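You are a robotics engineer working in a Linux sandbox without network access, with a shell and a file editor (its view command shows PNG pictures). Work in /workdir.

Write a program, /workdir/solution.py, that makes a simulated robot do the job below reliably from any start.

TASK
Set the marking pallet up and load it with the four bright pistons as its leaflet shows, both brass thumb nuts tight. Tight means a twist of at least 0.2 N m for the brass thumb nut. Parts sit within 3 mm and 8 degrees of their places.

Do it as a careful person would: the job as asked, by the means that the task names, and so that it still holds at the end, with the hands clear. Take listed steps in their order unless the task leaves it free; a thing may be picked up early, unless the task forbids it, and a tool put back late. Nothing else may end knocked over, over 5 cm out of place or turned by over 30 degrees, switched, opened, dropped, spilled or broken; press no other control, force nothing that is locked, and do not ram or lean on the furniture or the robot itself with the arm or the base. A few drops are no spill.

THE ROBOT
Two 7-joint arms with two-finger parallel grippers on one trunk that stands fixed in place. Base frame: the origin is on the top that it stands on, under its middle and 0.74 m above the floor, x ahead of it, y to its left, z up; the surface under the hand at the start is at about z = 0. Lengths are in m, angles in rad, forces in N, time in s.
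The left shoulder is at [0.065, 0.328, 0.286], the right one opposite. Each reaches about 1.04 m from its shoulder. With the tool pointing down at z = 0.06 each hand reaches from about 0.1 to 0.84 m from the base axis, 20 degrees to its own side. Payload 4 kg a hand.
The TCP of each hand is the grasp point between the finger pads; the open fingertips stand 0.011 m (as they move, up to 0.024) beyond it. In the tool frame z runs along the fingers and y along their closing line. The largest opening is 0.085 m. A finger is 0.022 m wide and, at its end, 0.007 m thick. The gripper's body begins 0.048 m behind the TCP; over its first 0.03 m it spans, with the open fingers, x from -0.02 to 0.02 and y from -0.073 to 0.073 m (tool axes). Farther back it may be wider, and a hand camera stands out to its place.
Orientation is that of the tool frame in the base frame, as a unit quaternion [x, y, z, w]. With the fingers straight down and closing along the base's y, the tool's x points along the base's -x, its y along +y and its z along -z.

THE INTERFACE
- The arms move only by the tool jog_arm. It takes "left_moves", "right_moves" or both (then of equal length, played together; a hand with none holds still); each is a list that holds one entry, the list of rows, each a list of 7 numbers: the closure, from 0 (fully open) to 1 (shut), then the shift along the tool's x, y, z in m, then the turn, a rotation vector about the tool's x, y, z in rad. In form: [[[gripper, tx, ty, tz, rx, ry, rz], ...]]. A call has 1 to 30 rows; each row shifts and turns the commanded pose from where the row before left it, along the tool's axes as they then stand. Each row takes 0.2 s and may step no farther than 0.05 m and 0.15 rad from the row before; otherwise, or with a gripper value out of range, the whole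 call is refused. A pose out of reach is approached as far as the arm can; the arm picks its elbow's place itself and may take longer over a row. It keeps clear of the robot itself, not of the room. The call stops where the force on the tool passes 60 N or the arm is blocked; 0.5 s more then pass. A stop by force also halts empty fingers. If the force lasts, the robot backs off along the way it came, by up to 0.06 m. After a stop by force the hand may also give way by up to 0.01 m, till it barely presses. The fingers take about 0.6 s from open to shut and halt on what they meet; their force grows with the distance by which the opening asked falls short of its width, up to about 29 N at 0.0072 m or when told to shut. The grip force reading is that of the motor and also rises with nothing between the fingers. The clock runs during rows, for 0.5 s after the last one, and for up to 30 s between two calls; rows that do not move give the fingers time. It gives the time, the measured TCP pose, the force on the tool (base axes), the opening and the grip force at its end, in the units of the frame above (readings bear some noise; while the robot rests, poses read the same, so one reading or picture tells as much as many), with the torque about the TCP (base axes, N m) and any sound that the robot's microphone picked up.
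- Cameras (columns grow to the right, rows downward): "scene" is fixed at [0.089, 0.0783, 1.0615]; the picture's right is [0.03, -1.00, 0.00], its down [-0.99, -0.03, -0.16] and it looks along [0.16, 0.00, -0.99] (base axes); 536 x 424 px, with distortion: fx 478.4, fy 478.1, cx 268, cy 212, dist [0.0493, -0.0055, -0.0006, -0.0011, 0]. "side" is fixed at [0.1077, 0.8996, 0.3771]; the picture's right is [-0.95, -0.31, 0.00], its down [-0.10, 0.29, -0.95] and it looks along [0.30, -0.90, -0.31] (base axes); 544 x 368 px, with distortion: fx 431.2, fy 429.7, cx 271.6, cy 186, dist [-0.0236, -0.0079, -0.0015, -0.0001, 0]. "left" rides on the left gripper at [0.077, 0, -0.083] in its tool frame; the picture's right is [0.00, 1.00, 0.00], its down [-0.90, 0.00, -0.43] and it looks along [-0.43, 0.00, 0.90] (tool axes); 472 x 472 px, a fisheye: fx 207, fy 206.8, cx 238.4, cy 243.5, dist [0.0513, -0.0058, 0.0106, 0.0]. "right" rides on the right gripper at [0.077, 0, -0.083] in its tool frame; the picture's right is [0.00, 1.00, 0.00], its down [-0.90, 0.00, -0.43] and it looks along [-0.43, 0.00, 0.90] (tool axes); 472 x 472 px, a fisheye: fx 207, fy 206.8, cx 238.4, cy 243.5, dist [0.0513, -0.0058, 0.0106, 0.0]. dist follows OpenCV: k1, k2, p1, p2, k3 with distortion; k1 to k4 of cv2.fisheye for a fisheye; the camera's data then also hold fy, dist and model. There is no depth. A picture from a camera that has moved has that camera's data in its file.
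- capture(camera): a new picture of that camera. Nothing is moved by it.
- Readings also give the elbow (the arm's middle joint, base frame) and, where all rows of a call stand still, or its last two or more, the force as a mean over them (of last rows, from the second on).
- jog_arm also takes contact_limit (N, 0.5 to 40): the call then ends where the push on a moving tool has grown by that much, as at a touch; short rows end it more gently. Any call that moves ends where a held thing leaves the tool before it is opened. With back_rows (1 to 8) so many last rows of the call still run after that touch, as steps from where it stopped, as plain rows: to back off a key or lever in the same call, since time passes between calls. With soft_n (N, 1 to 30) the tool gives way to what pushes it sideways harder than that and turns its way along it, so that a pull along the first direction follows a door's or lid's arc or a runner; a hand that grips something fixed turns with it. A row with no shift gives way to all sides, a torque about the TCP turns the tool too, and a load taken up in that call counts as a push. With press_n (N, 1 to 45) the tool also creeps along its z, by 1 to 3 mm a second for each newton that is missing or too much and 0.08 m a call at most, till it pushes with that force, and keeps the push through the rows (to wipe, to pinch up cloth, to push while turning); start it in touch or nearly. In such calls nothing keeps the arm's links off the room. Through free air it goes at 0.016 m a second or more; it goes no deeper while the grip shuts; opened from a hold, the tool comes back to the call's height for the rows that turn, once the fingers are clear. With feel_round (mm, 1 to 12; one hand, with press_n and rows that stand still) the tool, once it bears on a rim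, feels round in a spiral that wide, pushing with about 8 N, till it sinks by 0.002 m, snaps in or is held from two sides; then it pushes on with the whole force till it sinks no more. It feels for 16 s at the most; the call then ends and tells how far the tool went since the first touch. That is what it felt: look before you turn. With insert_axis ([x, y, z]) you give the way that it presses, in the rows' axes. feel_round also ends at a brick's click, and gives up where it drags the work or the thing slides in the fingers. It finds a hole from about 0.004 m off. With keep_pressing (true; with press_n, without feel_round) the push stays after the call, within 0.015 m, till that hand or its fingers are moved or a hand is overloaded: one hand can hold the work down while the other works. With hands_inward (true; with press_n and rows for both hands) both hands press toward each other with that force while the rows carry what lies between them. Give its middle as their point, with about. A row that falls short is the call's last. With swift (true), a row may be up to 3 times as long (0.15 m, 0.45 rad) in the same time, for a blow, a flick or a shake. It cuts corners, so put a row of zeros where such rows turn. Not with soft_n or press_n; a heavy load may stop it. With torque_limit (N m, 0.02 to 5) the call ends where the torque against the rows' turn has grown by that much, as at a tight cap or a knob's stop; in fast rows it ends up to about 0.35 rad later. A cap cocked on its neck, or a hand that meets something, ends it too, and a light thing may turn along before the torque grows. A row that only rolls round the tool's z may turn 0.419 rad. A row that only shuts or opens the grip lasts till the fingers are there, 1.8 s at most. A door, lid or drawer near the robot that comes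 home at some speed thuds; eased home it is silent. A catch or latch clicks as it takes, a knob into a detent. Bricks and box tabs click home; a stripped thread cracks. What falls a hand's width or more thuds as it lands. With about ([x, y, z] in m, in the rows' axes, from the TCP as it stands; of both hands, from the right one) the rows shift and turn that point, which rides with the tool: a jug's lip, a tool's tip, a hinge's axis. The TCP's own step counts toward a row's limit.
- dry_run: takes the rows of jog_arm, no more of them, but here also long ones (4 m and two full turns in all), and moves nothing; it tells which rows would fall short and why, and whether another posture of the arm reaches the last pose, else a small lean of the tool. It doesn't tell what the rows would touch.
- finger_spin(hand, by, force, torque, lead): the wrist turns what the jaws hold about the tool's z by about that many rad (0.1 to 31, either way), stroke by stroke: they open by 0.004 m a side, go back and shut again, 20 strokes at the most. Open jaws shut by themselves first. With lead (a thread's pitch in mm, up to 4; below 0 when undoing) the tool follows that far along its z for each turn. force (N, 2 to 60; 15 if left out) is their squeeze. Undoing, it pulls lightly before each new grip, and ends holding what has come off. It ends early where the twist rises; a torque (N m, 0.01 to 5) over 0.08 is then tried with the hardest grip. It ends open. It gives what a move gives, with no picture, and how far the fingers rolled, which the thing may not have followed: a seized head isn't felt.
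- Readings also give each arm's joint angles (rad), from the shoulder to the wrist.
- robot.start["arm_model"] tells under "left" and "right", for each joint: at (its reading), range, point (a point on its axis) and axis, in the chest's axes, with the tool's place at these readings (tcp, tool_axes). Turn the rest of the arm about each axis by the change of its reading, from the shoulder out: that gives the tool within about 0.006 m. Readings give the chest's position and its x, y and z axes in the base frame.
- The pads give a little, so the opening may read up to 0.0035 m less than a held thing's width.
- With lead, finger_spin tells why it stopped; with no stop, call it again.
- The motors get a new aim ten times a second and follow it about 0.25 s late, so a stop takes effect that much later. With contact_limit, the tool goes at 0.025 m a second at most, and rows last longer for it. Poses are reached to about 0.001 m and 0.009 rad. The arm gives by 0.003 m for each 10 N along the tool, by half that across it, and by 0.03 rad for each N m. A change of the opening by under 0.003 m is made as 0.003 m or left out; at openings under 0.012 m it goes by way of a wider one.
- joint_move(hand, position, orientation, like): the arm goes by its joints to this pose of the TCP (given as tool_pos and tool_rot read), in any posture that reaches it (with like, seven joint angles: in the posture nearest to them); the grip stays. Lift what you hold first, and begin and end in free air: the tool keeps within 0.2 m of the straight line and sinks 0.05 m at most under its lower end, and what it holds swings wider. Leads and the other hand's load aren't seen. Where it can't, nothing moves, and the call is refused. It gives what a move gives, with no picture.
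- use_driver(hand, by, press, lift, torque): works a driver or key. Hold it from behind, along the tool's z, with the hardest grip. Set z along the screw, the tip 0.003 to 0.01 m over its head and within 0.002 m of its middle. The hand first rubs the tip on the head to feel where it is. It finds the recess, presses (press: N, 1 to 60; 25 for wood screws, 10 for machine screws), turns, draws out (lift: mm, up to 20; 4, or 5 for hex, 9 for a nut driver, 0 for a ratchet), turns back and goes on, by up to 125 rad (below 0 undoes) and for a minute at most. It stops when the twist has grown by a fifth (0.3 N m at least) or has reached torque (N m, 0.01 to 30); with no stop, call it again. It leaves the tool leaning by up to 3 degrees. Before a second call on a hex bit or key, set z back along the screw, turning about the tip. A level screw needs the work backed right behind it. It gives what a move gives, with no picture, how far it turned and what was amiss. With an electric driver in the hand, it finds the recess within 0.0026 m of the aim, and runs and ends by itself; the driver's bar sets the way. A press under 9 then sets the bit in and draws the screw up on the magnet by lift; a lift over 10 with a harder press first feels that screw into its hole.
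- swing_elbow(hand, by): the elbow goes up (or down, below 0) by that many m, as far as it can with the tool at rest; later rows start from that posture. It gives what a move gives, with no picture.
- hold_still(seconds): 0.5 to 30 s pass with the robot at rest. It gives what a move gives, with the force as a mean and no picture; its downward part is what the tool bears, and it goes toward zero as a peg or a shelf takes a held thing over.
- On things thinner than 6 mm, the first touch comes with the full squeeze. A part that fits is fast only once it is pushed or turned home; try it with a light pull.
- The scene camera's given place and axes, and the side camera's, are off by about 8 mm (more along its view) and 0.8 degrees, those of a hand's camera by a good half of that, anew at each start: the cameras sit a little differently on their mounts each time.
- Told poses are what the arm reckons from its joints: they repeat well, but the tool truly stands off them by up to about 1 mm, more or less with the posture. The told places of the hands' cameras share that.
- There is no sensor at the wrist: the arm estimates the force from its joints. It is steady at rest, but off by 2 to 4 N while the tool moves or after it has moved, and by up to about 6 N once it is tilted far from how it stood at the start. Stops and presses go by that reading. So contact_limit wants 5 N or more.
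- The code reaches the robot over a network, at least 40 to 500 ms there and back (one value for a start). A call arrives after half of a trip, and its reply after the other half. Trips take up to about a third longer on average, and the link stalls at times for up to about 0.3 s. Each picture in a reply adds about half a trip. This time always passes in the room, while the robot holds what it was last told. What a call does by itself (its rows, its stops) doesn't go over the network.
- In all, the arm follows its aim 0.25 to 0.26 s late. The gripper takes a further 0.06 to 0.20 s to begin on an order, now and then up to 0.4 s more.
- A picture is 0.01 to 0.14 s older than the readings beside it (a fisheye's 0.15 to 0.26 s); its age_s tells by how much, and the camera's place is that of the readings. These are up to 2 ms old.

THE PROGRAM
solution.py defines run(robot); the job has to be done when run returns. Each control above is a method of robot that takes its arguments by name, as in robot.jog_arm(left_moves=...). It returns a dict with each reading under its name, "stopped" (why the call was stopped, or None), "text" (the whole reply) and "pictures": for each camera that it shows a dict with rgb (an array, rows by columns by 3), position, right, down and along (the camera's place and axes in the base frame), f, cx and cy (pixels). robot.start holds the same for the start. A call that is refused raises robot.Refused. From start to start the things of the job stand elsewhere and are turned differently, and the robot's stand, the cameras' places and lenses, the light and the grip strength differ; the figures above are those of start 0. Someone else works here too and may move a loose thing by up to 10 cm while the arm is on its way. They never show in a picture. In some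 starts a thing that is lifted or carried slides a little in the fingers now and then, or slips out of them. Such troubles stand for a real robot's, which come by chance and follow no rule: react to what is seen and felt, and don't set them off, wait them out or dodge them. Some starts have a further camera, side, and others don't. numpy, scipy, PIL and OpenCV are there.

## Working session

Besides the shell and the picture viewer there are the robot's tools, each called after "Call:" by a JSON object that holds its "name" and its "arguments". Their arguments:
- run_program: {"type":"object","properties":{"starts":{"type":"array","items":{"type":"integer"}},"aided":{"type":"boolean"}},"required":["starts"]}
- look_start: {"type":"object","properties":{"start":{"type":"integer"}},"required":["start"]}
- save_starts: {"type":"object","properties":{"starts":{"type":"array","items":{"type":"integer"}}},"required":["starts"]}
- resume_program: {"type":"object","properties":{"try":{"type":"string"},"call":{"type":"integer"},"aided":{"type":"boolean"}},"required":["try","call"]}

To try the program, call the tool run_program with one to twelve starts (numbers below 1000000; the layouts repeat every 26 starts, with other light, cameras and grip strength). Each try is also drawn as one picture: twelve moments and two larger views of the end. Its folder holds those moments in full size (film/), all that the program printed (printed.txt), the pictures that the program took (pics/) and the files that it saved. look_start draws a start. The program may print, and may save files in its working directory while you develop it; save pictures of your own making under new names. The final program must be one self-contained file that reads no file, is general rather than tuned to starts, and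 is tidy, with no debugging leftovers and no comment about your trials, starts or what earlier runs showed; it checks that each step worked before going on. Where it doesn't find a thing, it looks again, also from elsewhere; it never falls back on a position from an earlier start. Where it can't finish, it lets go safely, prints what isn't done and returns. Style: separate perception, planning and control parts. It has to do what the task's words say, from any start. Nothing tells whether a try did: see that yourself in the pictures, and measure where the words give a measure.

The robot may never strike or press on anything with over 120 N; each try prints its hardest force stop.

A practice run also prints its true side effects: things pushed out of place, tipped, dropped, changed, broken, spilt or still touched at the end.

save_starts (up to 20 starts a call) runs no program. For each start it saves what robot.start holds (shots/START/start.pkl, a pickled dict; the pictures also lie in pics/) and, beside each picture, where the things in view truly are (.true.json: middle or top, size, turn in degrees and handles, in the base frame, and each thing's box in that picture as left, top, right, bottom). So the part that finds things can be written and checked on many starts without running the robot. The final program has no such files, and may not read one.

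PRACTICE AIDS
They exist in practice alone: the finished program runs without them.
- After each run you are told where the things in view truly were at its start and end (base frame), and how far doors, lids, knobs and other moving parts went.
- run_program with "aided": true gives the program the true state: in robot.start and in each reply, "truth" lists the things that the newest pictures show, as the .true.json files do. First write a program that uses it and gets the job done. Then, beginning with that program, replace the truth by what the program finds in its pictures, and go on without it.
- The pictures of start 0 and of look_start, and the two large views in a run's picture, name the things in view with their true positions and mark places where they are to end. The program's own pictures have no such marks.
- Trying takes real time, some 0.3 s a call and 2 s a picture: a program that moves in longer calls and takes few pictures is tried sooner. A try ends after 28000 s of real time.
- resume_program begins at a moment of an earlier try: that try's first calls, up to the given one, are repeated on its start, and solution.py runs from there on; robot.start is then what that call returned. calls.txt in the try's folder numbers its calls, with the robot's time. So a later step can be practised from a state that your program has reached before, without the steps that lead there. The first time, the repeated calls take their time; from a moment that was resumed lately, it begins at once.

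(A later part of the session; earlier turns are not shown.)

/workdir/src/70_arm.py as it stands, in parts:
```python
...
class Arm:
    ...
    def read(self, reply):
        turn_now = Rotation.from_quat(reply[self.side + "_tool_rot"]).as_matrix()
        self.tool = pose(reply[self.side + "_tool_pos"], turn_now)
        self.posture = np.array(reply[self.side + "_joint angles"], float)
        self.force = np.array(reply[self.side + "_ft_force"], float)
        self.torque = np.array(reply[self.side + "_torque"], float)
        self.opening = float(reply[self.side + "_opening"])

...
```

```bash
cd /workdir && cat src/70_arm.py src/75_scout.py src/25_hand.py
```

```text
# ======================================================================================
# Control: the arms
# ======================================================================================

LEG, SHORT_LEG = 1.1, 0.09


class Trouble(Exception):
    """A step did not go as planned; it may go better when tried again."""


class Arm:
    """One arm's readings and moves, and what it holds."""

    def __init__(self, rig, side, start):
        self.rig, self.side = rig, side
        self.chain = Chain(start["arm_model"][side], start["chest position"])
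        self.read(start)
        self.aim, self.closure = self.tool, 0.0
        self.mount = self.rest = self.kind = self.grip = self.hold = self.gripped = None

    def read(self, reply):
        turn_now = Rotation.from_quat(reply[self.side + "_tool_rot"]).as_matrix()
        self.tool = pose(reply[self.side + "_tool_pos"], turn_now)
        self.posture = np.array(reply[self.side + "_joint angles"], float)
        self.force = np.array(reply[self.side + "_ft_force"], float)
        self.torque = np.array(reply[self.side + "_torque"], float)
        self.opening = float(reply[self.side + "_opening"])

    def solid(self, posture=None):
        if posture is None:
            return arm_solid(self.chain, self.posture) + (hand_solid(self.opening) + fittings()).moved(self.tool)
        hand = hand_solid(FULL_OPENING) + fittings()
        return arm_solid(self.chain, posture) + hand.moved(self.chain.tool(posture))

    def facing(self, point):
        """The yaw that points from this arm's base to a point."""
        return math.atan2(*(point - self.chain.shoulder)[1::-1])

    def load(self):
        return self.kind.model.solid.moved(self.hold) if self.kind else Solid()

    def balls(self):
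        return np.vstack([hand_balls(round(self.opening, 3), 0.012), self.load().balls(0.008)])

    def has_lost_load(self):
        width = self.grip.width if self.kind else 0.0
        return self.opening < min(width - 0.004, 0.6 * width + 0.01)

    def play(self, rows, **options):
        """Plays rows of shifts and turns; gives why they were stopped, if they were."""
        for first in range(0, len(rows), 30):
            moves = [[[self.closure, *map(float, row)] for row in rows[first:first + 30]]]
            reply = self.rig.call("jog_arm", **{self.side + "_moves": moves}, **options)
            if reply["stopped"] or "commanded pose" in reply["text"] or "press_n" in options:
                self.aim = self.tool
                return reply["stopped"] or "the pose was not reached"
        return None

    def jog(self, goal, step=0.03, spin=0.12, pause=0, **options):
        """Goes straight to a pose; gives why it was stopped, if it was."""
        distance, angle = gap(self.aim, goal)
        way = between(self.aim, goal, np.linspace(0, 1, 2 + int(max(distance / step, angle / spin))))
        rows = [(*move[:3, 3], *rotvec(move[:3, :3])) for move in inverse(way[:-1]) @ way[1:]]
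        start, self.aim = self.aim, goal
        stopped = self.play(rows + [np.zeros(6)] * pause, **options)
        if stopped and "row's line" in stopped and distance > MM:
            self.aim = between(start, goal, (self.tool - start)[:3, 3] @ (goal - start)[:3, 3] / distance ** 2)
        return stopped

    def rise(self, height, **options):
        stopped = self.jog(shifted(self.aim, height * Z), **options)
        if height > 0.02 and gap(self.aim, self.tool)[0] > 1.4 * MM:
            self.aim = self.tool
        return stopped

    def set_opening(self, opening):
        self.closure = float(np.clip(1 - opening / FULL_OPENING, 0, 1))
        self.play([np.zeros(6)])

    def follow(self, route):
        """Goes by the joints from posture to posture; tells whether it got there."""
        for posture in route:
            legs = 1 + int(np.abs(posture - self.posture)[:6].max() / LEG)
            if not all(self.move_joints(leg) for leg in np.linspace(self.posture, posture, legs + 1)[1:]):
                return False
        return True

    def move_joints(self, posture, splits=4):
        """One straight move of the joints. If it is refused it is made in halves, and the last bit by rows."""
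        tool = self.chain.tool(posture)
        try:
            stopped = self.rig.call(
                "joint_move", hand=self.side, position=tool[:3, 3].tolist(), like=posture.tolist(),
                orientation=Rotation.from_matrix(tool[:3, :3]).as_quat().tolist())["stopped"]
            self.aim = self.tool if stopped else tool
        except Trouble:
            if travel(posture, self.posture) > SHORT_LEG:
                halves = ((self.posture + posture) / 2, posture)
                return splits > 0 and all(self.move_joints(half, splits - 1) for half in halves)
            stopped = self.jog(tool, step=0.01, contact_limit=12)
        elbows = self.chain.joints(np.array([posture, self.posture]))[1]
        return not stopped and norm(elbows[0] - elbows[1]) < 0.07 and gap(self.tool, tool)[0] < 0.012

    def feel_for_hole(self, force, radius):
        """Presses the held part straight down and feels round till it sinks."""
        self.play([np.zeros(6)] * 2, press_n=force, feel_round=radius / MM, insert_axis=(-self.tool[2, :3]).tolist())

    def spin(self, angle, torque, pitch):
        """Screws what lies between the fingers on; tells whether it came to a stop."""
        reply = self.rig.call("finger_spin", hand=self.side, by=angle, force=15, torque=torque, lead=pitch)
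        self.aim, self.closure = self.tool, 1 - self.opening / FULL_OPENING
        return "twist" in reply["text"]

    def make_room_to_roll(self, angle):
        """Rolls the open hand back if its last joint is too near its limit to roll on by an angle."""
        if self.posture[6] + angle > self.chain.high[6] - 0.1:
            self.jog(self.aim @ flat_pose(0, 0, 0, -angle))


class Rig:
    """The robot: passes calls on, keeps the arms' readings and takes pictures."""

    def __init__(self, robot):
        self.robot = robot
        self.arms = [Arm(self, side, robot.start) for side in ("left", "right")]
        self.stand = stand_solid([arm.chain for arm in self.arms])

    def call(self, name, **arguments):
        try:
            reply = getattr(self.robot, name)(**arguments)
        except self.robot.Refused as refusal:
            raise Trouble(f"the robot refused {name}: {refusal}") from refusal
        for arm in self.arms:
            arm.read(reply)
        return reply

    def other(self, arm):
        return next(other for other in self.arms if other is not arm)

    def view(self, picture):
        body = self.stand + joined(arm.solid() for arm in self.arms)
        return View(picture, body[body.distances(np.array(picture["position"], float)) > 0.012])

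    def capture(self, camera):
        return self.view(self.robot.capture(camera=camera)["pictures"][camera])

    def look(self, arm):
        view = self.capture(arm.side)
        if arm.mount is not None:
            view.frame, view.trust = view.told @ arm.mount, 1
        return view
# ======================================================================================
# Control: getting about and looking
# ======================================================================================

CALIBRATION_VIEWS = ((0.36, 0, 0, (0, 0)), (0.25, -70, 0, (0, 22)), (0.19, -150, 0, (-12, 0)),
                     (0.25, 0, -15, (10, 0)), (0.25, 70, 0, (0, -22)))
INSPECTION_VIEWS = ((0.24, 0, 0, (0, 24)), (0.24, 0, 0, (0, -24)))
PLAIN_BORE = 0.6


class Scout:
    """Takes the arms through free space, and keeps the scene up to date from their cameras."""

    def __init__(self, robot):
        self.rig, self.scene = Rig(robot), Scene()
        self.cameras = list(robot.start["pictures"])
        self.first_views = [self.rig.view(picture) for picture in robot.start["pictures"].values()]
        self.arm = None

    def planner(self, arm, but=None):
        other = self.rig.other(arm)
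        solid = self.scene.obstacles(but) + self.rig.stand + other.solid(other.rest)
        return Planner(arm.chain, solid, arm.posture)

    def reach(self, arm, posture):
        """Takes an arm to a posture by a free route; tells whether it got there."""
        for _ in range(3):
            solid = self.scene.obstacles() + self.rig.stand + self.rig.other(arm).solid()
            route = Space(arm.chain, solid).route(arm.posture, posture, arm.balls())
            if route is not None and arm.follow(route):
                return True
            self.check_load(arm)
            if arm.tool[2, 3] < 2 * CARRY_HEIGHT:
                arm.rise(0.03, step=0.005, contact_limit=12)
            elif route is None:
                break
        return False

    def go(self, arm, posture):
        if not self.reach(arm, posture):
            raise Trouble("found no way for the arm")
        self.check_load(arm)

    def check_load(self, arm):
        if arm.has_lost_load():
            kind, arm.kind = arm.kind, None
            self.scene.expect_change(arm.tool[:3, 3], kind)
            raise Trouble(f"the {kind.name} slipped out of the fingers")

    def park(self, arm):
        if travel(arm.posture, arm.rest) > 0.1:
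            self.go(arm, arm.rest)

    def employ(self, arm):
        """Clears the way for one arm, and measures its camera if that is still to do."""
        self.park(self.rig.other(arm))
        if arm.mount is None:
            self.calibrate(arm)
        self.arm = arm

    def view_from(self, arm, point, distance, **wishes):
        """A picture of a point, or None if the arm can't get where it would show it."""
        posture = self.planner(arm).vantage(point, distance, **wishes)
        if posture is None or not self.reach(arm, posture):
            return None
        arm.set_opening(FULL_OPENING)
        return self.rig.look(arm)

    def look_at(self, point, distance, focus=None, **wishes):
        view = self.view_from(self.arm, point, distance, **wishes)
        if view:
            self.scene.update(view, focus if focus and self.scene.in_sight(view, focus) else None)

    def find_bore(self, piston):
        """Looks at a standing piston from the sides, first where its pin bore seems to be, till that shows plainly."""
        facing = self.arm.facing(piston.middle)
        for side in facing + np.radians([45, -45, 90, 0, 70]):
            if piston.bore >= PLAIN_BORE or piston.fallen or piston not in self.scene.parts:
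                return
            side = yaw_of(piston.frame) + np.pi / 2 if piston.bore > 0 else side
            turns = {sign: wrap(side - sign * math.radians(70) - facing, np.pi) for sign in (-1, 1)}
            sign = min(turns, key=lambda sign: abs(turns[sign]))
            self.look_at(piston.middle, 0.2, piston, yaw=facing + turns[sign], bearing=np.radians([-20, sign * 45]))

    def pallet_views(self, arm, layout, offset=0.0):
        """Pictures of the pallet from distances, yaws, pitches and bearings; yaw 0 faces away from the arm."""
        centre = self.scene.pallet[:3, 3]
        views = [self.view_from(arm, centre, distance, yaw=arm.facing(centre) + offset + math.radians(yaw),
                                pitch=math.radians(pitch), bearing=np.radians(bearing))
                 for distance, yaw, pitch, bearing in layout]
        return [view for view in views if view]

    def calibrate(self, arm):
        """Measures a hand's camera on the pallet, and the pallet with it."""
        scene = self.scene
        for offset in (0.0, 0.5, -0.5):
            views = self.pallet_views(arm, CALIBRATION_VIEWS, offset)
            if len(views) < 3:
                continue
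            pallet = scene.pallet if scene.views else levelled(find_pallet(views[0]).frame)
            mount, fit = calibrate([(view, view.blockers + scene.solids()) for view in views], pallet)
            if fit.support > 0.7:
                break
        else:
            raise Trouble(f"the {arm.side} hand's camera could not be measured")
        arm.mount = mount
        scene.set_pallet(fit.frame)
        for view in views:
            view.trust = 1
        if not scene.views:
            scene.read_layout(self.first_views + views)
        for view in views:
            scene.update(view)

    def find_layout(self):
        """Finds the pallet; where the arms may hide it, they are drawn up and aside for another look."""
        self.scene.read_layout(self.first_views)
        for _ in range(2):
            if self.scene.pallet is None:
                for arm in self.rig.arms:
                    arm.jog(shifted(arm.aim, [0, math.copysign(0.1, arm.chain.shoulder[1]), 0.04]), contact_limit=12)
                self.first_views = [self.rig.capture(camera) for camera in self.cameras]
                self.scene.read_layout(self.first_views)
        if self.scene.pallet is None:
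            raise Trouble("found no pallet")

    def survey(self):
        """Finds the pallet, the kit board and all the parts."""
        scene = self.scene
        self.find_layout()
        for arm in self.rig.arms:
            arm.rest = rest_posture(arm.chain, scene.obstacles() + self.rig.stand)
        self.employ(min(self.rig.arms, key=lambda arm: -arm.chain.shoulder[1] * scene.middle()[1]))
        if scene.kit is not None:
            for along in (0.1, -0.06):
                self.look_at(scene.kit[:3, 3] + along * X, 0.26)
        self.search(STEPS, scene.middle())

    def search(self, kinds, near):
        """Follows hints and looks over the bench, from a point outward, till none of some kinds is missing."""
        scene, spots, checked = self.scene, self.scene.ground.spots, []
        wanted = (scene.obstacles()[1:].distance(spots + 0.03 * Z) > 0) & (self.rig.stand.distance(spots) > 0.01)
        wanted &= (spots[..., 1] < scene.bench_end) & (spots[..., 1] > scene.bench_end - 0.9)
        while missing := [kind for kind in kinds if scene.missing(kind)]:
            hints = [hint for hint in scene.hints(missing, near) if all(norm(hint[0] - p) > 0.04 for p in checked)]
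            if hints:
                point, part = hints[0]
                checked.append(point)
                self.look_at(point, 0.17, part)
            elif (spot := scene.ground.next_search(wanted, near)) is not None:
                self.look_at(spot, 0.27)
            else:
                return

    def inspect(self):
        """Looks at the pallet from two sides, and checks that what was seated still is."""
        square = wrap(yaw_of(self.scene.pallet) + np.pi / 2 - self.arm.facing(self.scene.pallet[:3, 3]), np.pi)
        views = self.pallet_views(self.arm, INSPECTION_VIEWS, square)
        for view in views:
            self.scene.follow_pallet(view)
        self.scene.check_seated(views)
        for view in views:
            self.scene.update(view)
FULL_OPENING = 0.0853
PAD_WIDTH, PAD_LENGTH = 0.022, 0.0375
HAND_CAMERA = np.array([0.077, 0.0, -0.083])


def fingertip(opening):
    """How far the fingertips stand beyond the TCP; they move on an arc as they shut."""
    return math.sqrt(0.0575 ** 2 - (0.037 - (FULL_OPENING - opening) / 2) ** 2) - 0.033


def hand_solid(opening):
    """The fingers, their links and the palm, in the tool's axes."""
    inner, tip = opening / 2 / MM, fingertip(opening) / MM
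    shut = 0.8 * (1 - opening / FULL_OPENING)
    crank = (30.6 + 31.7 * math.cos(shut - 0.12), -83.5 + 31.7 * math.sin(shut - 0.12))
    heel, knuckle = (inner + 7.5, tip - 44.5), (inner + 25.5, tip - 51)
    links = [((13.2, -77.5), heel, 19.5), (heel, knuckle, 14), ((inner + 9, tip - 32), knuckle, 8),
             (knuckle, crank, 14), ((30.6, -83.5), crank, 14)]
    finger = (block((-11, 11), (inner, inner + 7), (tip - 37.5, tip))
              + block((-8.5, 8.5), (inner + 7, inner + 14), (tip - 45, tip - 5)))
    for a, b, half_width in links:
        a, b = np.array([0, *a]) * MM, np.array([0, *b]) * MM
        finger += piece((a + b) / 2, (half_width * MM, 6 * MM, norm(b - a) / 2 + 5 * MM),
                        axes=turn(X, math.atan2(a[1] - b[1], b[2] - a[2])))
    palm = (block((-20, 20), (-24, 24), (-80, -53.5)) + block((-30, 30), (-40, 40), (-100, -72))
            + rod(78, (-150, -84)))
    return finger + finger.moved(flat_pose(0, 0, 0, np.pi)) + palm


def fittings():
    """The hand's camera on its bracket, the wrist's sensor head and the box on the hand's back, in the tool's axes."""
    return (block((64, 99), (-15, 15), (-115, -77)) + block((30, 80), (-8, 8), (-127, -100))
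            + block((30, 82), (-48, 48), (-168, -138)) + block((-56, -30), (-17, 17), (-122, -81)))


def stand_solid(chains):
    """What never moves of the robot: the camera boom and the columns of the arms."""
    boom = (rod(104, (0, 60)) + block((-140, 62), (-32, 32), (55, 115))
            + bar((-0.11, 0, 0.1), (-0.3, 0, 0.72), 0.035) + bar((-0.3, 0, 0.72), (0.0, 0, 0.92), 0.05))
    return boom + joined(bar(c.shoulder * [1, 1, 0], c.shoulder + 0.05 * Z, 0.049) for c in chains)


def arm_solid(chain, q):
    """The links of one arm, from the shoulder to the back of the hand."""
    shoulder, elbow, wrist, tool = chain.joints(q)
    links = [(shoulder, elbow, 0.058), (elbow, wrist, 0.052), (wrist, apply(tool, -0.19 * Z), 0.046)]
    return joined(bar(a - unit(b - a) * r, b + unit(b - a) * r, r) for a, b, r in links)
```

```bash
cd /workdir && cat dev/slips.py; cat dev/brief.sh; cat dev/drop.py; cat dev/why.py; cat dev/hooks.py | head -120; ls; ls runs 2>/dev/null | tail -20
```

```text
import glob,re,sys
for f in sorted(glob.glob('runs/0*/printed.txt')):
    if int(f[5:8])<int(sys.argv[1]): continue
    L=open(f).read().split('\n'); picks=0; out=[]; pick=''; t0=0
    for i,l in enumerate(L):
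        if l.startswith('== PICK'): pick=l; drop=False; lifted=None
        if l.startswith('== DROP'): drop=True
        if l.startswith('== PUT') and lifted is None: picks+=1; lifted=1
        if 'slipped out' in l and not drop:
            k=[j for j in range(i,max(0,i-8),-1) if 'left the tool' in L[j]]
            m=re.match(r'== PICK (.*?) \(.*tilt (\S+).*pitch (\S+) grip (\d+)',pick)
            c=L[k[0]] if k else L[i-1]
            out.append('    %s t%s p%s g%s | %s'%(*m.groups(),re.sub(r' e.*?t (\d+).*',r' t\1',c)[:70]))
    print(f[5:-12],'carries',picks,'slips',len(out)); 
    if out: print('\n'.join(out))
#!/bin/bash
# very brief log: picks, drops, troubles
grep -v "^  #\|^     \|== PUT\|== STATE\|== INSPECT\|^  File\|^    \|== SPIN\|== mount\|== SURVEY" runs/$1/printed.txt | sed 's/== //; s/ yaw / y/; s/ tilt / t/; s/ sc / s/; s/ gr [0-9.]*//' | cut -c1-${2:-130} | uniq -c | sed 's/^ *1 //'


# ---------------- dev test: opens the fingers now and then after a lift, to practise picking up fallen parts ----------------
QUOTA = {BLUE_SPIGOT: 1, RED_SPIGOT: 1, PIN: 2, WIDE_PISTON: 1, NARROW_PISTON: 1, KEY: 1, SLEEVE: 1, MASK: 1, NUT: 2}
_take = Handler.take
def take(h, part):
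    if 'rng' not in DEV: DEV['rng'] = np.random.default_rng(int(abs(h.scene.pallet[0, 3]) * 1e7) + DEV.get('seed', 0))
    rng, kind, fresh = DEV['rng'], part.kind, not part.fallen and DEV.get('just') is not part.kind
    targets = _take(h, part)
    DEV['just'] = None
    if QUOTA[kind] and fresh:
        QUOTA[kind] -= 1; DEV['just'] = kind
        arm = h.scout.arm
        way = unit((h.scene.pallet - arm.tool)[:3, 3] * [1, 1, 0]) * rng.uniform(0, 0.05) + rng.normal(0, 0.004, 3) - rng.uniform(0, 0.03) * Z
        arm.jog(shifted(arm.aim, way) @ pose(matrix=rotation(rng.normal(0, 0.06, 3))), contact_limit=12)
        print('== DROP', kind.name, show(arm.tool @ arm.hold))
        arm.set_opening(arm.opening + 0.006); arm.set_opening(0)
        DEV['refund'] = 1
        h.scout.check_load(arm)
    return targets
Handler.take = take
GIVEN_UP = []
_open = Scene.open_goals
Scene.open_goals = lambda sc, kind: [] if kind in GIVEN_UP else _open(sc, kind)
def work(j):
    tries = {kind: 12 + 2 * len(kind.goals) for kind in STEPS}
    while kind := j.scene.next_kind():
        if not tries[kind]:
            print('== GIVE UP', kind.name); GIVEN_UP.append(kind)
            if kind in SPIGOTS or kind in (SLEEVE, MASK): return
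            continue
        tries[kind] -= 1
        try:
            j.advance(kind)
            if not j.scene.open_goals(kind): j.scout.inspect()
        except Trouble as trouble:
            print(trouble); j.free_hands()
        tries[kind] += DEV.pop('refund', 0)
Job.work = work
"""state_fake(run, n) -> sc, scout, h from a saved state, for offline planning"""
import sys; ARGV=sys.argv[1:]; sys.argv=sys.argv[:1]
exec(open('/workdir/dev/cover.py').read())
def state_fake(name,n):
    f=[f for f in sorted(glob.glob('/workdir/runs/%s/state_*.pkl'%name),key=lambda f:int(f.split('_')[-1][:-4])) if int(f.split('_')[-1][:-4])<=n][-1]; st=pickle.load(open(f,'rb')); sc=Scene()
    vars(sc).update(st['scene']); sc.clutter=Solid(**st['clutter']); vars(sc.ground).update(st['ground']); sc.ground.filled=sc.ground.filled.astype(int)
    for k,F,steady,score,grain,g,*_ in st['parts']: sc.parts.append(Part(STEPS[k],F,STEADY if steady else LEANING,score,0,grain,STEPS[k].goals[g[0]] if g else None))
    scout=Scout.__new__(Scout); R=R0(0); R.start={**R.start,**st['start']}; scout.rig=Rig(R); scout.scene=sc; scout.look_at=lambda *a,**k:None
    for a in scout.rig.arms:
        vars(a).update(st['arms'][a.side]); a.posture=a.rest
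        if a.side==st['arm']: scout.arm=a
    return sc,scout,Handler(scout)
def explain(sc,scout,h,p):
    G=reachable_grasps(p); k=p.kind; out={}
    for arm in scout.rig.arms:
      pl=scout.planner(arm,p)
      for gs in G:
        for g in gs:
            spins,skews,_=approaches(p,g.grip); tools=p.frame@skews@spins@g.tool; ok=tilt_of(tools)>LEVELLEST
            room=pl.space.hand_room(tools,hand_balls(g.grip.width+PLAY,0))
            c,_=pl.stations(g.grip.width,tools,tools@pose(-HOVER*Z),shifted(tools,.03*Z))
            key=(arm.side[0],k.grips.index(g.grip)); old=out.get(key,(-1,np.inf)); out[key]=(max(old[0],room[ok].max(initial=-1)),min(old[1],c.min()))
    print('  ',' '.join('%s%d:room %.1f cost %.1f |'%(*k,v[0]*1e3,v[1]) for k,v in out.items()))
    print('   spots',[(s*1e3).round()[:2] for s in spare_spots(sc,p,[a.chain for a in scout.rig.arms],scout.rig.stand)],'targets',len(h.place_targets(p)))


# ---------------- dev hooks ----------------
import pickle, time, sys, os, traceback
np.set_printoptions(precision=3, suppress=True, linewidth=220)
def show(F): return '(%.1f %.1f %.1f) yaw %.1f tilt %.1f' % (*(F[:3, 3] * 1000), np.degrees(yaw_of(F)), np.degrees(tilt_of(F)))
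def rel(A, B):
    D = inverse(A) @ B
    return 'd %s r %s' % ((D[:3, 3] * 1000).round(1), np.degrees(rotvec(D[:3, :3])).round(1))
DEV = dict(n=0, job=None)
class Recorder:
    def __init__(s, robot):
        s._r, s.Refused, s.start = robot, robot.Refused, robot.start
        s.f = type(robot).__name__ != 'Fake'
        s.dump('start', {}, robot.start)
    def dump(s, name, kw, r):
        if not s.f: return
        if isinstance(r, dict):
            r = dict(r); r['pictures'] = {c: {**p, 'rgb': int(np.asarray(p['rgb']).sum())} for c, p in r.get('pictures', {}).items()}
        with open('log_%02d.pkl' % (DEV['n'] // 150), 'ab') as f: pickle.dump((name, kw, r), f)
    def __getattr__(s, name):
        def call(**kw):
            DEV['n'] += 1
            try: r = getattr(s._r, name)(**kw)
            except s.Refused as e:
                s.dump(name, kw, str(e)); print('  #%d REFUSED' % DEV['n'], name, e); raise
            s.dump(name, kw, r)
            if name == 'capture': print('  #%d capture' % DEV['n']); return r
            side = kw.get('hand') or ('left' if 'left_moves' in kw else 'right')
            extra = ' | '.join(l.replace('the force on the tool changed by as much as was asked; the commanded pose now lies on the row\'s line, as far along as the tool got', 'TOUCH').replace(' (left hand)', '').replace('the left tool went since the first touch', 'went') for l in r['text'].split('\n') if not l.startswith(('time', 'left_', 'right_', 'chest', 'right joints', 'left joints')))
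            opts = {k: v for k, v in kw.items() if k not in ('hand', 'position', 'orientation', 'like', 'left_moves', 'right_moves', 'insert_axis')}
            p = np.array(r[side + '_tool_pos']) * 1000
            aim = [a for a in DEV['job'].scout.rig.arms if a.side == side][0].aim
            err = (p - aim[:3, 3] * 1000).round(1) if name == 'jog_arm' else ''
            print('  #%d %s %s %s %s e%s F%s op %.1f t %.0f %s' % (DEV['n'], side[0], name[:5], opts or '', p.round(1), err, np.array(r[side + '_ft_force']), r[side + '_opening'] * 1000, r['time'], extra))
            return r
        return call
def trace(cls, name, after=None, before=None):
    f = getattr(cls, name)
    def g(*a, **k):
        if before: before(*a, **k)
        t = time.process_time(); r = f(*a, **k)
        if after: after(r, time.process_time() - t, *a, **k)
        return r
    setattr(cls, name, g)
def ptxt(p): return '%s %s sc %.2f gr %.2f %s' % (p.kind.name, show(p.frame), p.score, p.grain * 1000, 'S' if p.spread is STEADY else 'L') + (' bore %.1f' % p.bore if p.kind in PISTONS else '')
def before_update(sc, view, focus=None, enough=0): DEV['parts'] = list(sc.parts); DEV['old'] = None if focus is None else focus.frame
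def after_update(r, t, sc, view, focus=None, enough=0):
    for p in sc.parts:
        if p not in DEV['parts']: print('     + ' + ptxt(p))
    for p in DEV['parts']:
        if p not in sc.parts: print('     - ' + ptxt(p))
    if focus is not None: print('     focus', ptxt(focus), rel(DEV['old'], focus.frame))
    if t > 3: print('     update %.1f s' % t)
trace(Scene, 'update', after_update, before_update)
_held = Scene.find_held
Scene.find_held = lambda sc, *a: _held(*a)
trace(Scene, 'find_held', lambda r, t, sc, v, k, tool, hold, *a: print('     held sup %.2f n %d' % (r.support, r.counts[0]), 'shift', ((apply(r.frame, k.model.middle) - apply(hold, k.model.middle)) * 1000).round(1), 'rot', np.degrees(rotvec(r.frame[:3, :3] @ hold[:3, :3].T)).round(1)))
trace(Scene, 'fit_pallet', lambda r, t, sc, m, v, F, reaches: reaches and print('     pallet sup %.2f n %d' % (r.support, r.counts[0]), rel(sc.pallet, r.frame)))
trace(Handler, 'felt_twist', lambda r, t, *a: print('== TWIST %.3f' % r))
trace(Scout, 'inspect', None, lambda s: print('== INSPECT'))
trace(Scene, 'find_seated', lambda r, t, sc, v, k, F, *a: print('     seated', ptxt(r), 'vs release', rel(F, r.frame), 'vs goal', min((rel(sc.pallet @ g, k.twin(r.frame, sc.pallet @ g)) for g in k.goals if norm((sc.pallet @ g - r.frame)[:2, 3]) < .02), default='')))
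trace(Scene, 'follow_tab', lambda r, t, sc, v, g: print('     tab hole off by', (sc.tab_offset(g) * 1000).round(1)))
trace(Planner, 'spinning', lambda r, t, *a: print('== SPIN', None if r is None else 'lean %.0f cost %.1f' % (180 - np.degrees(tilt_of(r.tool)), r.cost)))
trace(Handler, 'choose', lambda r, t, j, p: print('== PICK', ptxt(p), r[0].side, 'cost %.1f pitch %.0f grip %d' % (r[1].cost, 180 - np.degrees(tilt_of(r[1].hold)), p.kind.grips.index(r[1].grip)), 'goal' if r[1].target.goal is not None else 'STAGE%.0f' % np.degrees(tilt_of(r[1].target.frames[0])), '%.1fs' % t))
trace(Planner, 'placing', lambda r, t, *a: print('== PUT', None if r is None else '%s cost %.1f' % (show(r.tool @ r.hold), r.cost)))
trace(Scout, 'calibrate', lambda r, t, j, a: print('== mount', show(a.mount), 'pallet', show(j.scene.pallet)))
trace(Scout, 'survey', lambda r, t, j: print('== SURVEY\n' + '\n'.join('     ' + ptxt(p) for p in sorted(j.scene.parts, key=lambda p: p.kind.name))))
def save_state(j, kind):
    j = j.scout
    if not j.rig.robot.f: return
    sc = j.scene
    st = dict(n=DEV['n'], start={k: v for k, v in DEV['start'].items() if k != 'pictures'}, arm=j.arm.side, ground={k: getattr(sc.ground, k).astype(bool) for k in ('bare', 'filled', 'searched', 'vacant')}, clutter=vars(sc.clutter),
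              scene={k: getattr(sc, k) for k in ('pallet', 'kit', 'leaflets', 'bench_end', 'changed')},
              arms={a.side: dict(mount=a.mount, rest=a.rest, closure=a.closure, aim=a.aim) for a in j.rig.arms},
              parts=[(STEPS.index(p.kind), p.frame, p.spread is STEADY, p.score, p.grain, [i for i, g in enumerate(p.kind.goals) if g is p.goal], p.bore) for p in sc.parts], upset=[STEPS.index(k) for k in sc.upset])
    pickle.dump(st, open('state_%03d.pkl' % DEV['n'], 'wb')); print('== STATE', DEV['n'], kind.name)
trace(Job, 'advance', None, save_state)
_run, _init = run, Job.__init__
def init(j, robot):
    _init(j, robot); DEV['job'] = j
Job.__init__ = init
def load_state(j):
    st, sc = DEV['state'], j.scene
    vars(sc).update(st['scene']); vars(sc.ground).update(st['ground']); sc.ground.filled = sc.ground.filled.astype(int); sc.clutter = Solid(**st['clutter'])
    for a in j.rig.arms:
        vars(a).update(st['arms'][a.side])
        if a.side == st['arm']: j.arm = a
    sc.upset |= {STEPS[k] for k in st.get('upset', [])}
    for k, F, steady, score, grain, g, *bore in st['parts']:
        sc.parts.append(Part(STEPS[k], F, STEADY if steady else LEANING, score, 0, grain, STEPS[k].goals[g[0]] if g else None, 0, 0))
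def run(robot):
    DEV['start'] = robot.start
    if RESUME:
        sts = [pickle.load(open(f if f[0] == '/' else '/workdir/runs/%s/state_%03d.pkl' % (f.split(':')[0], int(f.split(':')[1])), 'rb')) for f in RESUME.split(',')]
        st = DEV['state'] = min(sts, key=lambda st: sum(norm(a['aim'][:3, 3] - robot.start[s + '_tool_pos']) for s, a in st['arms'].items())); DEV['n'] = st['n']
        robot.start.setdefault('arm_model', st['start']['arm_model']); robot.start.setdefault('pictures', {})
        Scout.survey = load_state
    t = time.time()
    try: _run(Recorder(robot))
    except Exception: print('CRASH'); traceback.print_exc(file=sys.stdout)
    print('real %.0f s cpu %.0f s calls %d' % (time.time() - t, time.process_time(), DEV['n']))
build.py
dev
pics
runs
shots
solution.py
src
start0
tmp
tools_truth.py
030_start64
030_start66
030_start67
031_start68
031_start69
031_start72
031_start73
031_start74
032_start73
033_start73
034_start100
034_start75
034_start76
034_start82
034_start99
035_start108
035_start86
035_start87
035_start90
035_start93
```

```bash
cd /workdir && python3 - <<'E'
s=open('dev/slips.py').read()
s=s.replace("out.append('    %s t%s p%s g%s | %s'%(*m.groups(),","out.append('    %s t%s p%s g%s | %s'%(*(m.groups() if m else (pick[8:22],'?','?','?')),")
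open('dev/slips.py','w').write(s)
E
python3 dev/slips.py 18
```

```text
018_start17 carries 0 slips 0
019_start17 carries 0 slips 0
020_start10 carries 18 slips 1
    thumb nut (486 t? p? g? |   #412 l jog_a  [487.  613.5 147. ] t775
020_start4 carries 8 slips 0
020_start6 carries 19 slips 0
021_start13 carries 5 slips 1
    blue spigot (2 t? p? g? |   #47 l jog_a  [282.7 815.6 114.9] t151
021_start14 carries 14 slips 0
021_start18 carries 12 slips 0
021_start19 carries 0 slips 0
021_start2 carries 2 slips 0
021_start20 carries 8 slips 0
021_start25 carries 24 slips 1
    index pin (384 t? p? g? |   #145 l jog_a  [384.  496.1 134.6] t304
021_start4 carries 10 slips 0
021_start5 carries 6 slips 2
    blue spigot (1 t? p? g? |   #52 l joint  [341.1 301.9 171.6] t172
    red spigot (20 t? p? g? |   #136 l jog_a  [213.5 413.3 122.3] t353
021_start6 carries 12 slips 0
021_start8 carries 1 slips 0
021_start9 carries 19 slips 1
    thumb nut (486 t? p? g? |   #454 l jog_a  [486.7 814.4 150. ] t1068
022_start13 carries 20 slips 2
    blue spigot (2 t? p? g? |   #50 l joint  [284.1 803.8 169.8] t172
    spacer sleeve  t? p? g? |   #353 l joint  [366.3 826.6 174.7] t749
022_start19 carries 19 slips 0
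022_start4 carries 19 slips 0
022_start6 carries 18 slips 0
023_start18 carries 18 slips 0
023_start2 carries 19 slips 1
    blue spigot (2 t? p? g? |   #51 l joint  [289.3 690.8 168. ] t194
023_start25 carries 18 slips 0
023_start5 carries 20 slips 1
    blue spigot (5 t? p? g? |   #86 l joint  [562.7 443.3 213.7] t254
023_start9 carries 17 slips 2
    index pin (474 t? p? g? |   #171 l jog_a  [471.9 662.3 164.4] t368
    spacer sleeve  t? p? g? |   #363 l joint  [435.8 808.1 175.5] t722
024_start9 carries 0 slips 0
025_start0 carries 11 slips 0
025_start1 carries 18 slips 2
    spacer sleeve  t? p? g? |   #664 l jog_a  [453.5 541.8 137.7] t1546
    thumb nut (541 t? p? g? |   #799 l jog_a  [544.6 526.7 130.1] t2004
025_start3 carries 11 slips 0
025_start7 carries 0 slips 0
026_start7 carries 1 slips 0
027_start1 carries 0 slips 0
028_start34 carries 3 slips 1
    red spigot t11.5 p8 g0 |   #101 l jog_a  [ 74.6 565.8 126.6] t315
028_start36 carries 18 slips 0
028_start37 carries 1 slips 0
028_start38 carries 18 slips 3
    index pin t93.4 p50 g0 |   #292 l jog_a  [319.  -72.2 146.8] t778
    narrow piston t0.0 p15 g0 |   #489 l jog_a  [161.4  87.1 123.7] t1266
    narrow piston t0.0 p15 g0 |   #506 l jog_a  [184.1  74.7 164.4] t1318
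029_start52 carries 18 slips 0
029_start53 carries 18 slips 0
029_start55 carries 18 slips 0
029_start59 carries 20 slips 0
029_start60 carries 11 slips 1
    narrow piston t0.0 p8 g0 |   #300 l jog_a  [294.6 168.  111.4] t684
030_start62 carries 18 slips 2
    red spigot t10.8 p0 g0 |   #100 l jog_a  [334.6 732.8 111.6] t244
    mask plate t0.0 p0 g0 |   #402 l jog_a  [435.1  78.1  95. ] t897
030_start63 carries 18 slips 0
030_start64 carries 15 slips 0
030_start66 carries 18 slips 0
030_start67 carries 19 slips 0
031_start68 carries 18 slips 0
031_start69 carries 18 slips 0
031_start72 carries 20 slips 0
031_start73 carries 7 slips 0
031_start74 carries 24 slips 0
032_start73 carries 0 slips 0
033_start73 carries 0 slips 0
034_start100 carries 5 slips 1
    blue spigot t28.4 p50 g0 |   #54 l jog_a  [197.1 364.1 135.4] t152
034_start75 carries 19 slips 1
    spacer sleeve t0.0 p0 g0 |   #335 l joint  [404.9 228.6 169.6] t748
034_start76 carries 18 slips 0
034_start82 carries 26 slips 3
    index pin t0.0 p0 g0 |   #155 l joint  [447.  360.5 164.3] t425
    index pin t93.9 p60 g0 |   #272 l joint  [554.  570.1 143.5] t782
    wide piston t0.0 p8 g0 |   #419 l joint  [192.8 -30.1 172.1] t1263
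034_start99 carries 18 slips 0
035_start108 carries 15 slips 0
035_start86 carries 5 slips 2
    red spigot t11.9 p0 g0 |   #176 l joint  [361.5 706.1 174.6] t462
    red spigot t29.0 p15 g0 |   #337 l jog_a  [290.1 113.1 113.7] t896
035_start87 carries 2 slips 1
    blue spigot t0.0 p0 g0 |   #119 l joint  [292.1 616.4 169. ] t301
035_start90 carries 24 slips 1
    spacer sleeve t90.0 p50 g0 |   #1703 l joint  [439.9 311.5 262.3] t5678
035_start93 carries 18 slips 1
    wide piston t0.0 p15 g0 |   #538 l jog_a  [162.9 145.4 157.1] t1626
```

```bash
cd /workdir && cat dev/cover.py; sed -n '/^def recover/,$p' dev/why.py; bash dev/brief.sh 035_start108 | head -50
```

```text
"""python3 dev/cover.py kindindex tilt n seed [wall]: plans the recovery of fallen parts in random places"""
import sys; ARGS=sys.argv[1:]; sys.argv=sys.argv[:1]
exec(open('/workdir/dev/plan.py').read())
def setup(s,k):
    sc,scout,h=fake(s)
    for kk in STEPS[:STEPS.index(k)]:
        for g in kk.goals:
            L=sc.loose(kk)
            if L: sc.parts.remove(L[0])
            sc.parts.append(Part(kk,sc.pallet@g,STEADY,1,goal=g))
    scout.arm=min(scout.rig.arms,key=lambda a:-a.chain.shoulder[1]*sc.middle()[1])
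    return sc,scout,h
def throw(sc,scout,p,tilt,rng,wall):
    k=p.kind; home=p.middle*[1,1,0]; obs=sc.obstacles(p)[1:]+scout.rig.stand
    while 1:
        R=turn(Z,rng.uniform(0,6.3))@turn(X,np.radians(tilt))@turn(Z,rng.uniform(0,6.3) if k.is_round or k in SPIGOTS else 0)
        c=home+unit(sc.pallet[:3,3]*[1,1,0]-home)*rng.uniform(0,.08)+rng.normal(0,.05,3)*[1,1,0]
        if c[0]<0 or c[1]>sc.bench_end-.02: continue
        for lev in (0,PALLET_TOP,KIT_TOP):
            F=pose(c+(lev-(k.model.hull@R[2]).min())*Z,R); pts=lambda F:apply(F,np.vstack([k.model.hull,k.model.creases[0][::4]]))
            if obs.distance(pts(F)+.0005*Z).min()>0 and (lev==0 or obs.distance(apply(F,k.model.solid.centre[0])*[1,1,0]+(lev-.002)*Z)<0): break
        else: continue
        if wall:
            way=unit(np.cross(R[:,2],Z))*rng.choice([-1,1]) if tilt%180 else turn(Z,rng.uniform(0,6.3))@X
            for i in range(80):
                if obs.distance(pts(shifted(F,way*.002))+.0005*Z).min()<=0: break
                F=shifted(F,way*.002)
            else: continue
            if lev and obs.distance(F[:3,3]*[1,1,0]+(lev-.002)*Z)>0: continue
        p.frame=F; return lev
def recover(sc,scout,h,p):
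    k=p.kind; out=[]
    for _ in range(5):
        t=time.time()
        try: arm,st,T=h.choose(p)
        except Trouble as e: return out+['FAIL(%.0fs)'%(time.time()-t)]
        scout.arm=arm; d=scout.planner(arm,p).placing(k,st.grip,st.hold,T); arm.posture=d.entry; p.frame=d.tool@d.hold
        tl=round(np.degrees(tilt_of(p.frame)))
        out.append('%s%.1f/g%d/p%.0f/l%.0f>%s/l%.0f(%.0fs)'%(arm.side[0],st.cost,k.grips.index(st.grip),180-np.degrees(tilt_of(st.hold)),180-np.degrees(tilt_of(st.tool)),'GOAL' if d.target.goal is not None else tl,180-np.degrees(tilt_of(d.tool)),time.time()-t))
        if d.target.goal is not None: return out
        if tl==TIPPING:
            R=swing(p.frame[:3,2],unit(unit(p.frame[:3,2]*[1,1,0])*.23+Z))@p.frame[:3,:3]; p.frame=pose(p.frame[:3,3]*[1,1,0]-(k.model.hull@R[2]).min()*Z,R)
    return out+['LOOP']
if __name__=='__main__' and ARGS:
    k=STEPS[int(ARGS[0])]; tilt=float(ARGS[1]); wall=len(ARGS)>4
    for i in range(int(ARGS[2])):
        rng=np.random.default_rng(int(ARGS[3])*100+i); s=int(rng.integers(26)); sc,scout,h=setup(s,k); p=sc.loose(k)[rng.integers(len(sc.loose(k)))]
        lev=throw(sc,scout,p,tilt,rng,wall); txt='%d L%d %s t%.0f (%.0f %.0f) lev%.0f'%(int(ARGS[3])*100+i,s,k.name,tilt,*p.frame[:2,3]*1e3,lev*1e3)
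        print(txt,*recover(sc,scout,h,p),flush=True)
PICK blue spigot (254.8 559.4 20.3) y-0.3 t1.8 s0.94 L left cost 0.9 pitch 0 grip 0 goal 1.5s
DROP blue spigot (266.7 545.1 101.4) y-4.4 t4.5
the blue spigot slipped out of the fingers
PICK blue spigot (324.3 462.1 20.0) y0.1 t0.0 s0.90 S left cost 2.5 pitch 0 grip 0 goal 0.2s
PICK blue spigot (333.9 523.3 44.9) y166.3 t169.2 s0.83 L left cost 46.6 pitch 180 grip 10 STAGE169 40.6s
the blue spigot is not where it was seen
PICK blue spigot (329.3 510.3 44.9) y161.8 t158.4 s0.82 L left cost 46.3 pitch 155 grip 10 STAGE158 36.6s
PICK blue spigot (150.7 618.7 25.1) y-156.9 t157.3 s0.89 L left cost 46.1 pitch 155 grip 10 STAGE157 39.1s
PICK blue spigot (151.1 608.0 25.0) y-156.2 t157.5 s0.88 L left cost 46.2 pitch 155 grip 10 STAGE157 43.0s
PICK blue spigot (149.5 598.8 24.8) y-153.8 t157.6 s0.89 L left cost 46.1 pitch 155 grip 10 STAGE158 41.0s
PICK blue spigot (151.5 619.1 25.2) y-156.4 t158.6 s0.88 L left cost 46.2 pitch 155 grip 10 STAGE159 38.1s
PICK blue spigot (149.7 618.6 25.1) y-156.3 t157.8 s0.90 L left cost 46.1 pitch 155 grip 10 STAGE158 42.5s
PICK blue spigot (151.5 617.8 25.2) y-157.5 t158.0 s0.89 L left cost 46.1 pitch 155 grip 10 STAGE158 40.4s
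PICK blue spigot (149.9 618.8 25.2) y-159.0 t157.9 s0.90 L left cost 46.1 pitch 155 grip 10 STAGE158 37.4s
PICK blue spigot (150.9 618.4 25.2) y-158.9 t158.1 s0.88 L left cost 46.1 pitch 155 grip 10 STAGE158 38.2s
PICK blue spigot (150.4 618.0 25.1) y-160.0 t158.3 s0.88 L left cost 46.1 pitch 155 grip 10 STAGE158 37.3s
PICK blue spigot (150.3 618.5 25.3) y-161.8 t158.3 s0.89 L left cost 46.2 pitch 155 grip 10 STAGE158 39.2s
PICK blue spigot (150.9 618.4 25.2) y-161.0 t158.0 s0.87 L left cost 46.1 pitch 155 grip 10 STAGE158 40.4s
PICK blue spigot (150.6 618.2 25.3) y-162.0 t158.1 s0.88 L left cost 46.1 pitch 155 grip 10 STAGE158 40.3s
PICK blue spigot (150.4 617.7 25.2) y-161.3 t157.7 s0.88 L left cost 46.1 pitch 155 grip 10 STAGE158 43.8s
GIVE UP blue spigot
Not done: 2 x red spigot, 4 x index pin, 2 x wide piston, 2 x narrow piston, 1 x key, 2 x spacer sleeve, 1 x mask plate, 2 x thumb
real 1377 s cpu 669 s calls 351
```

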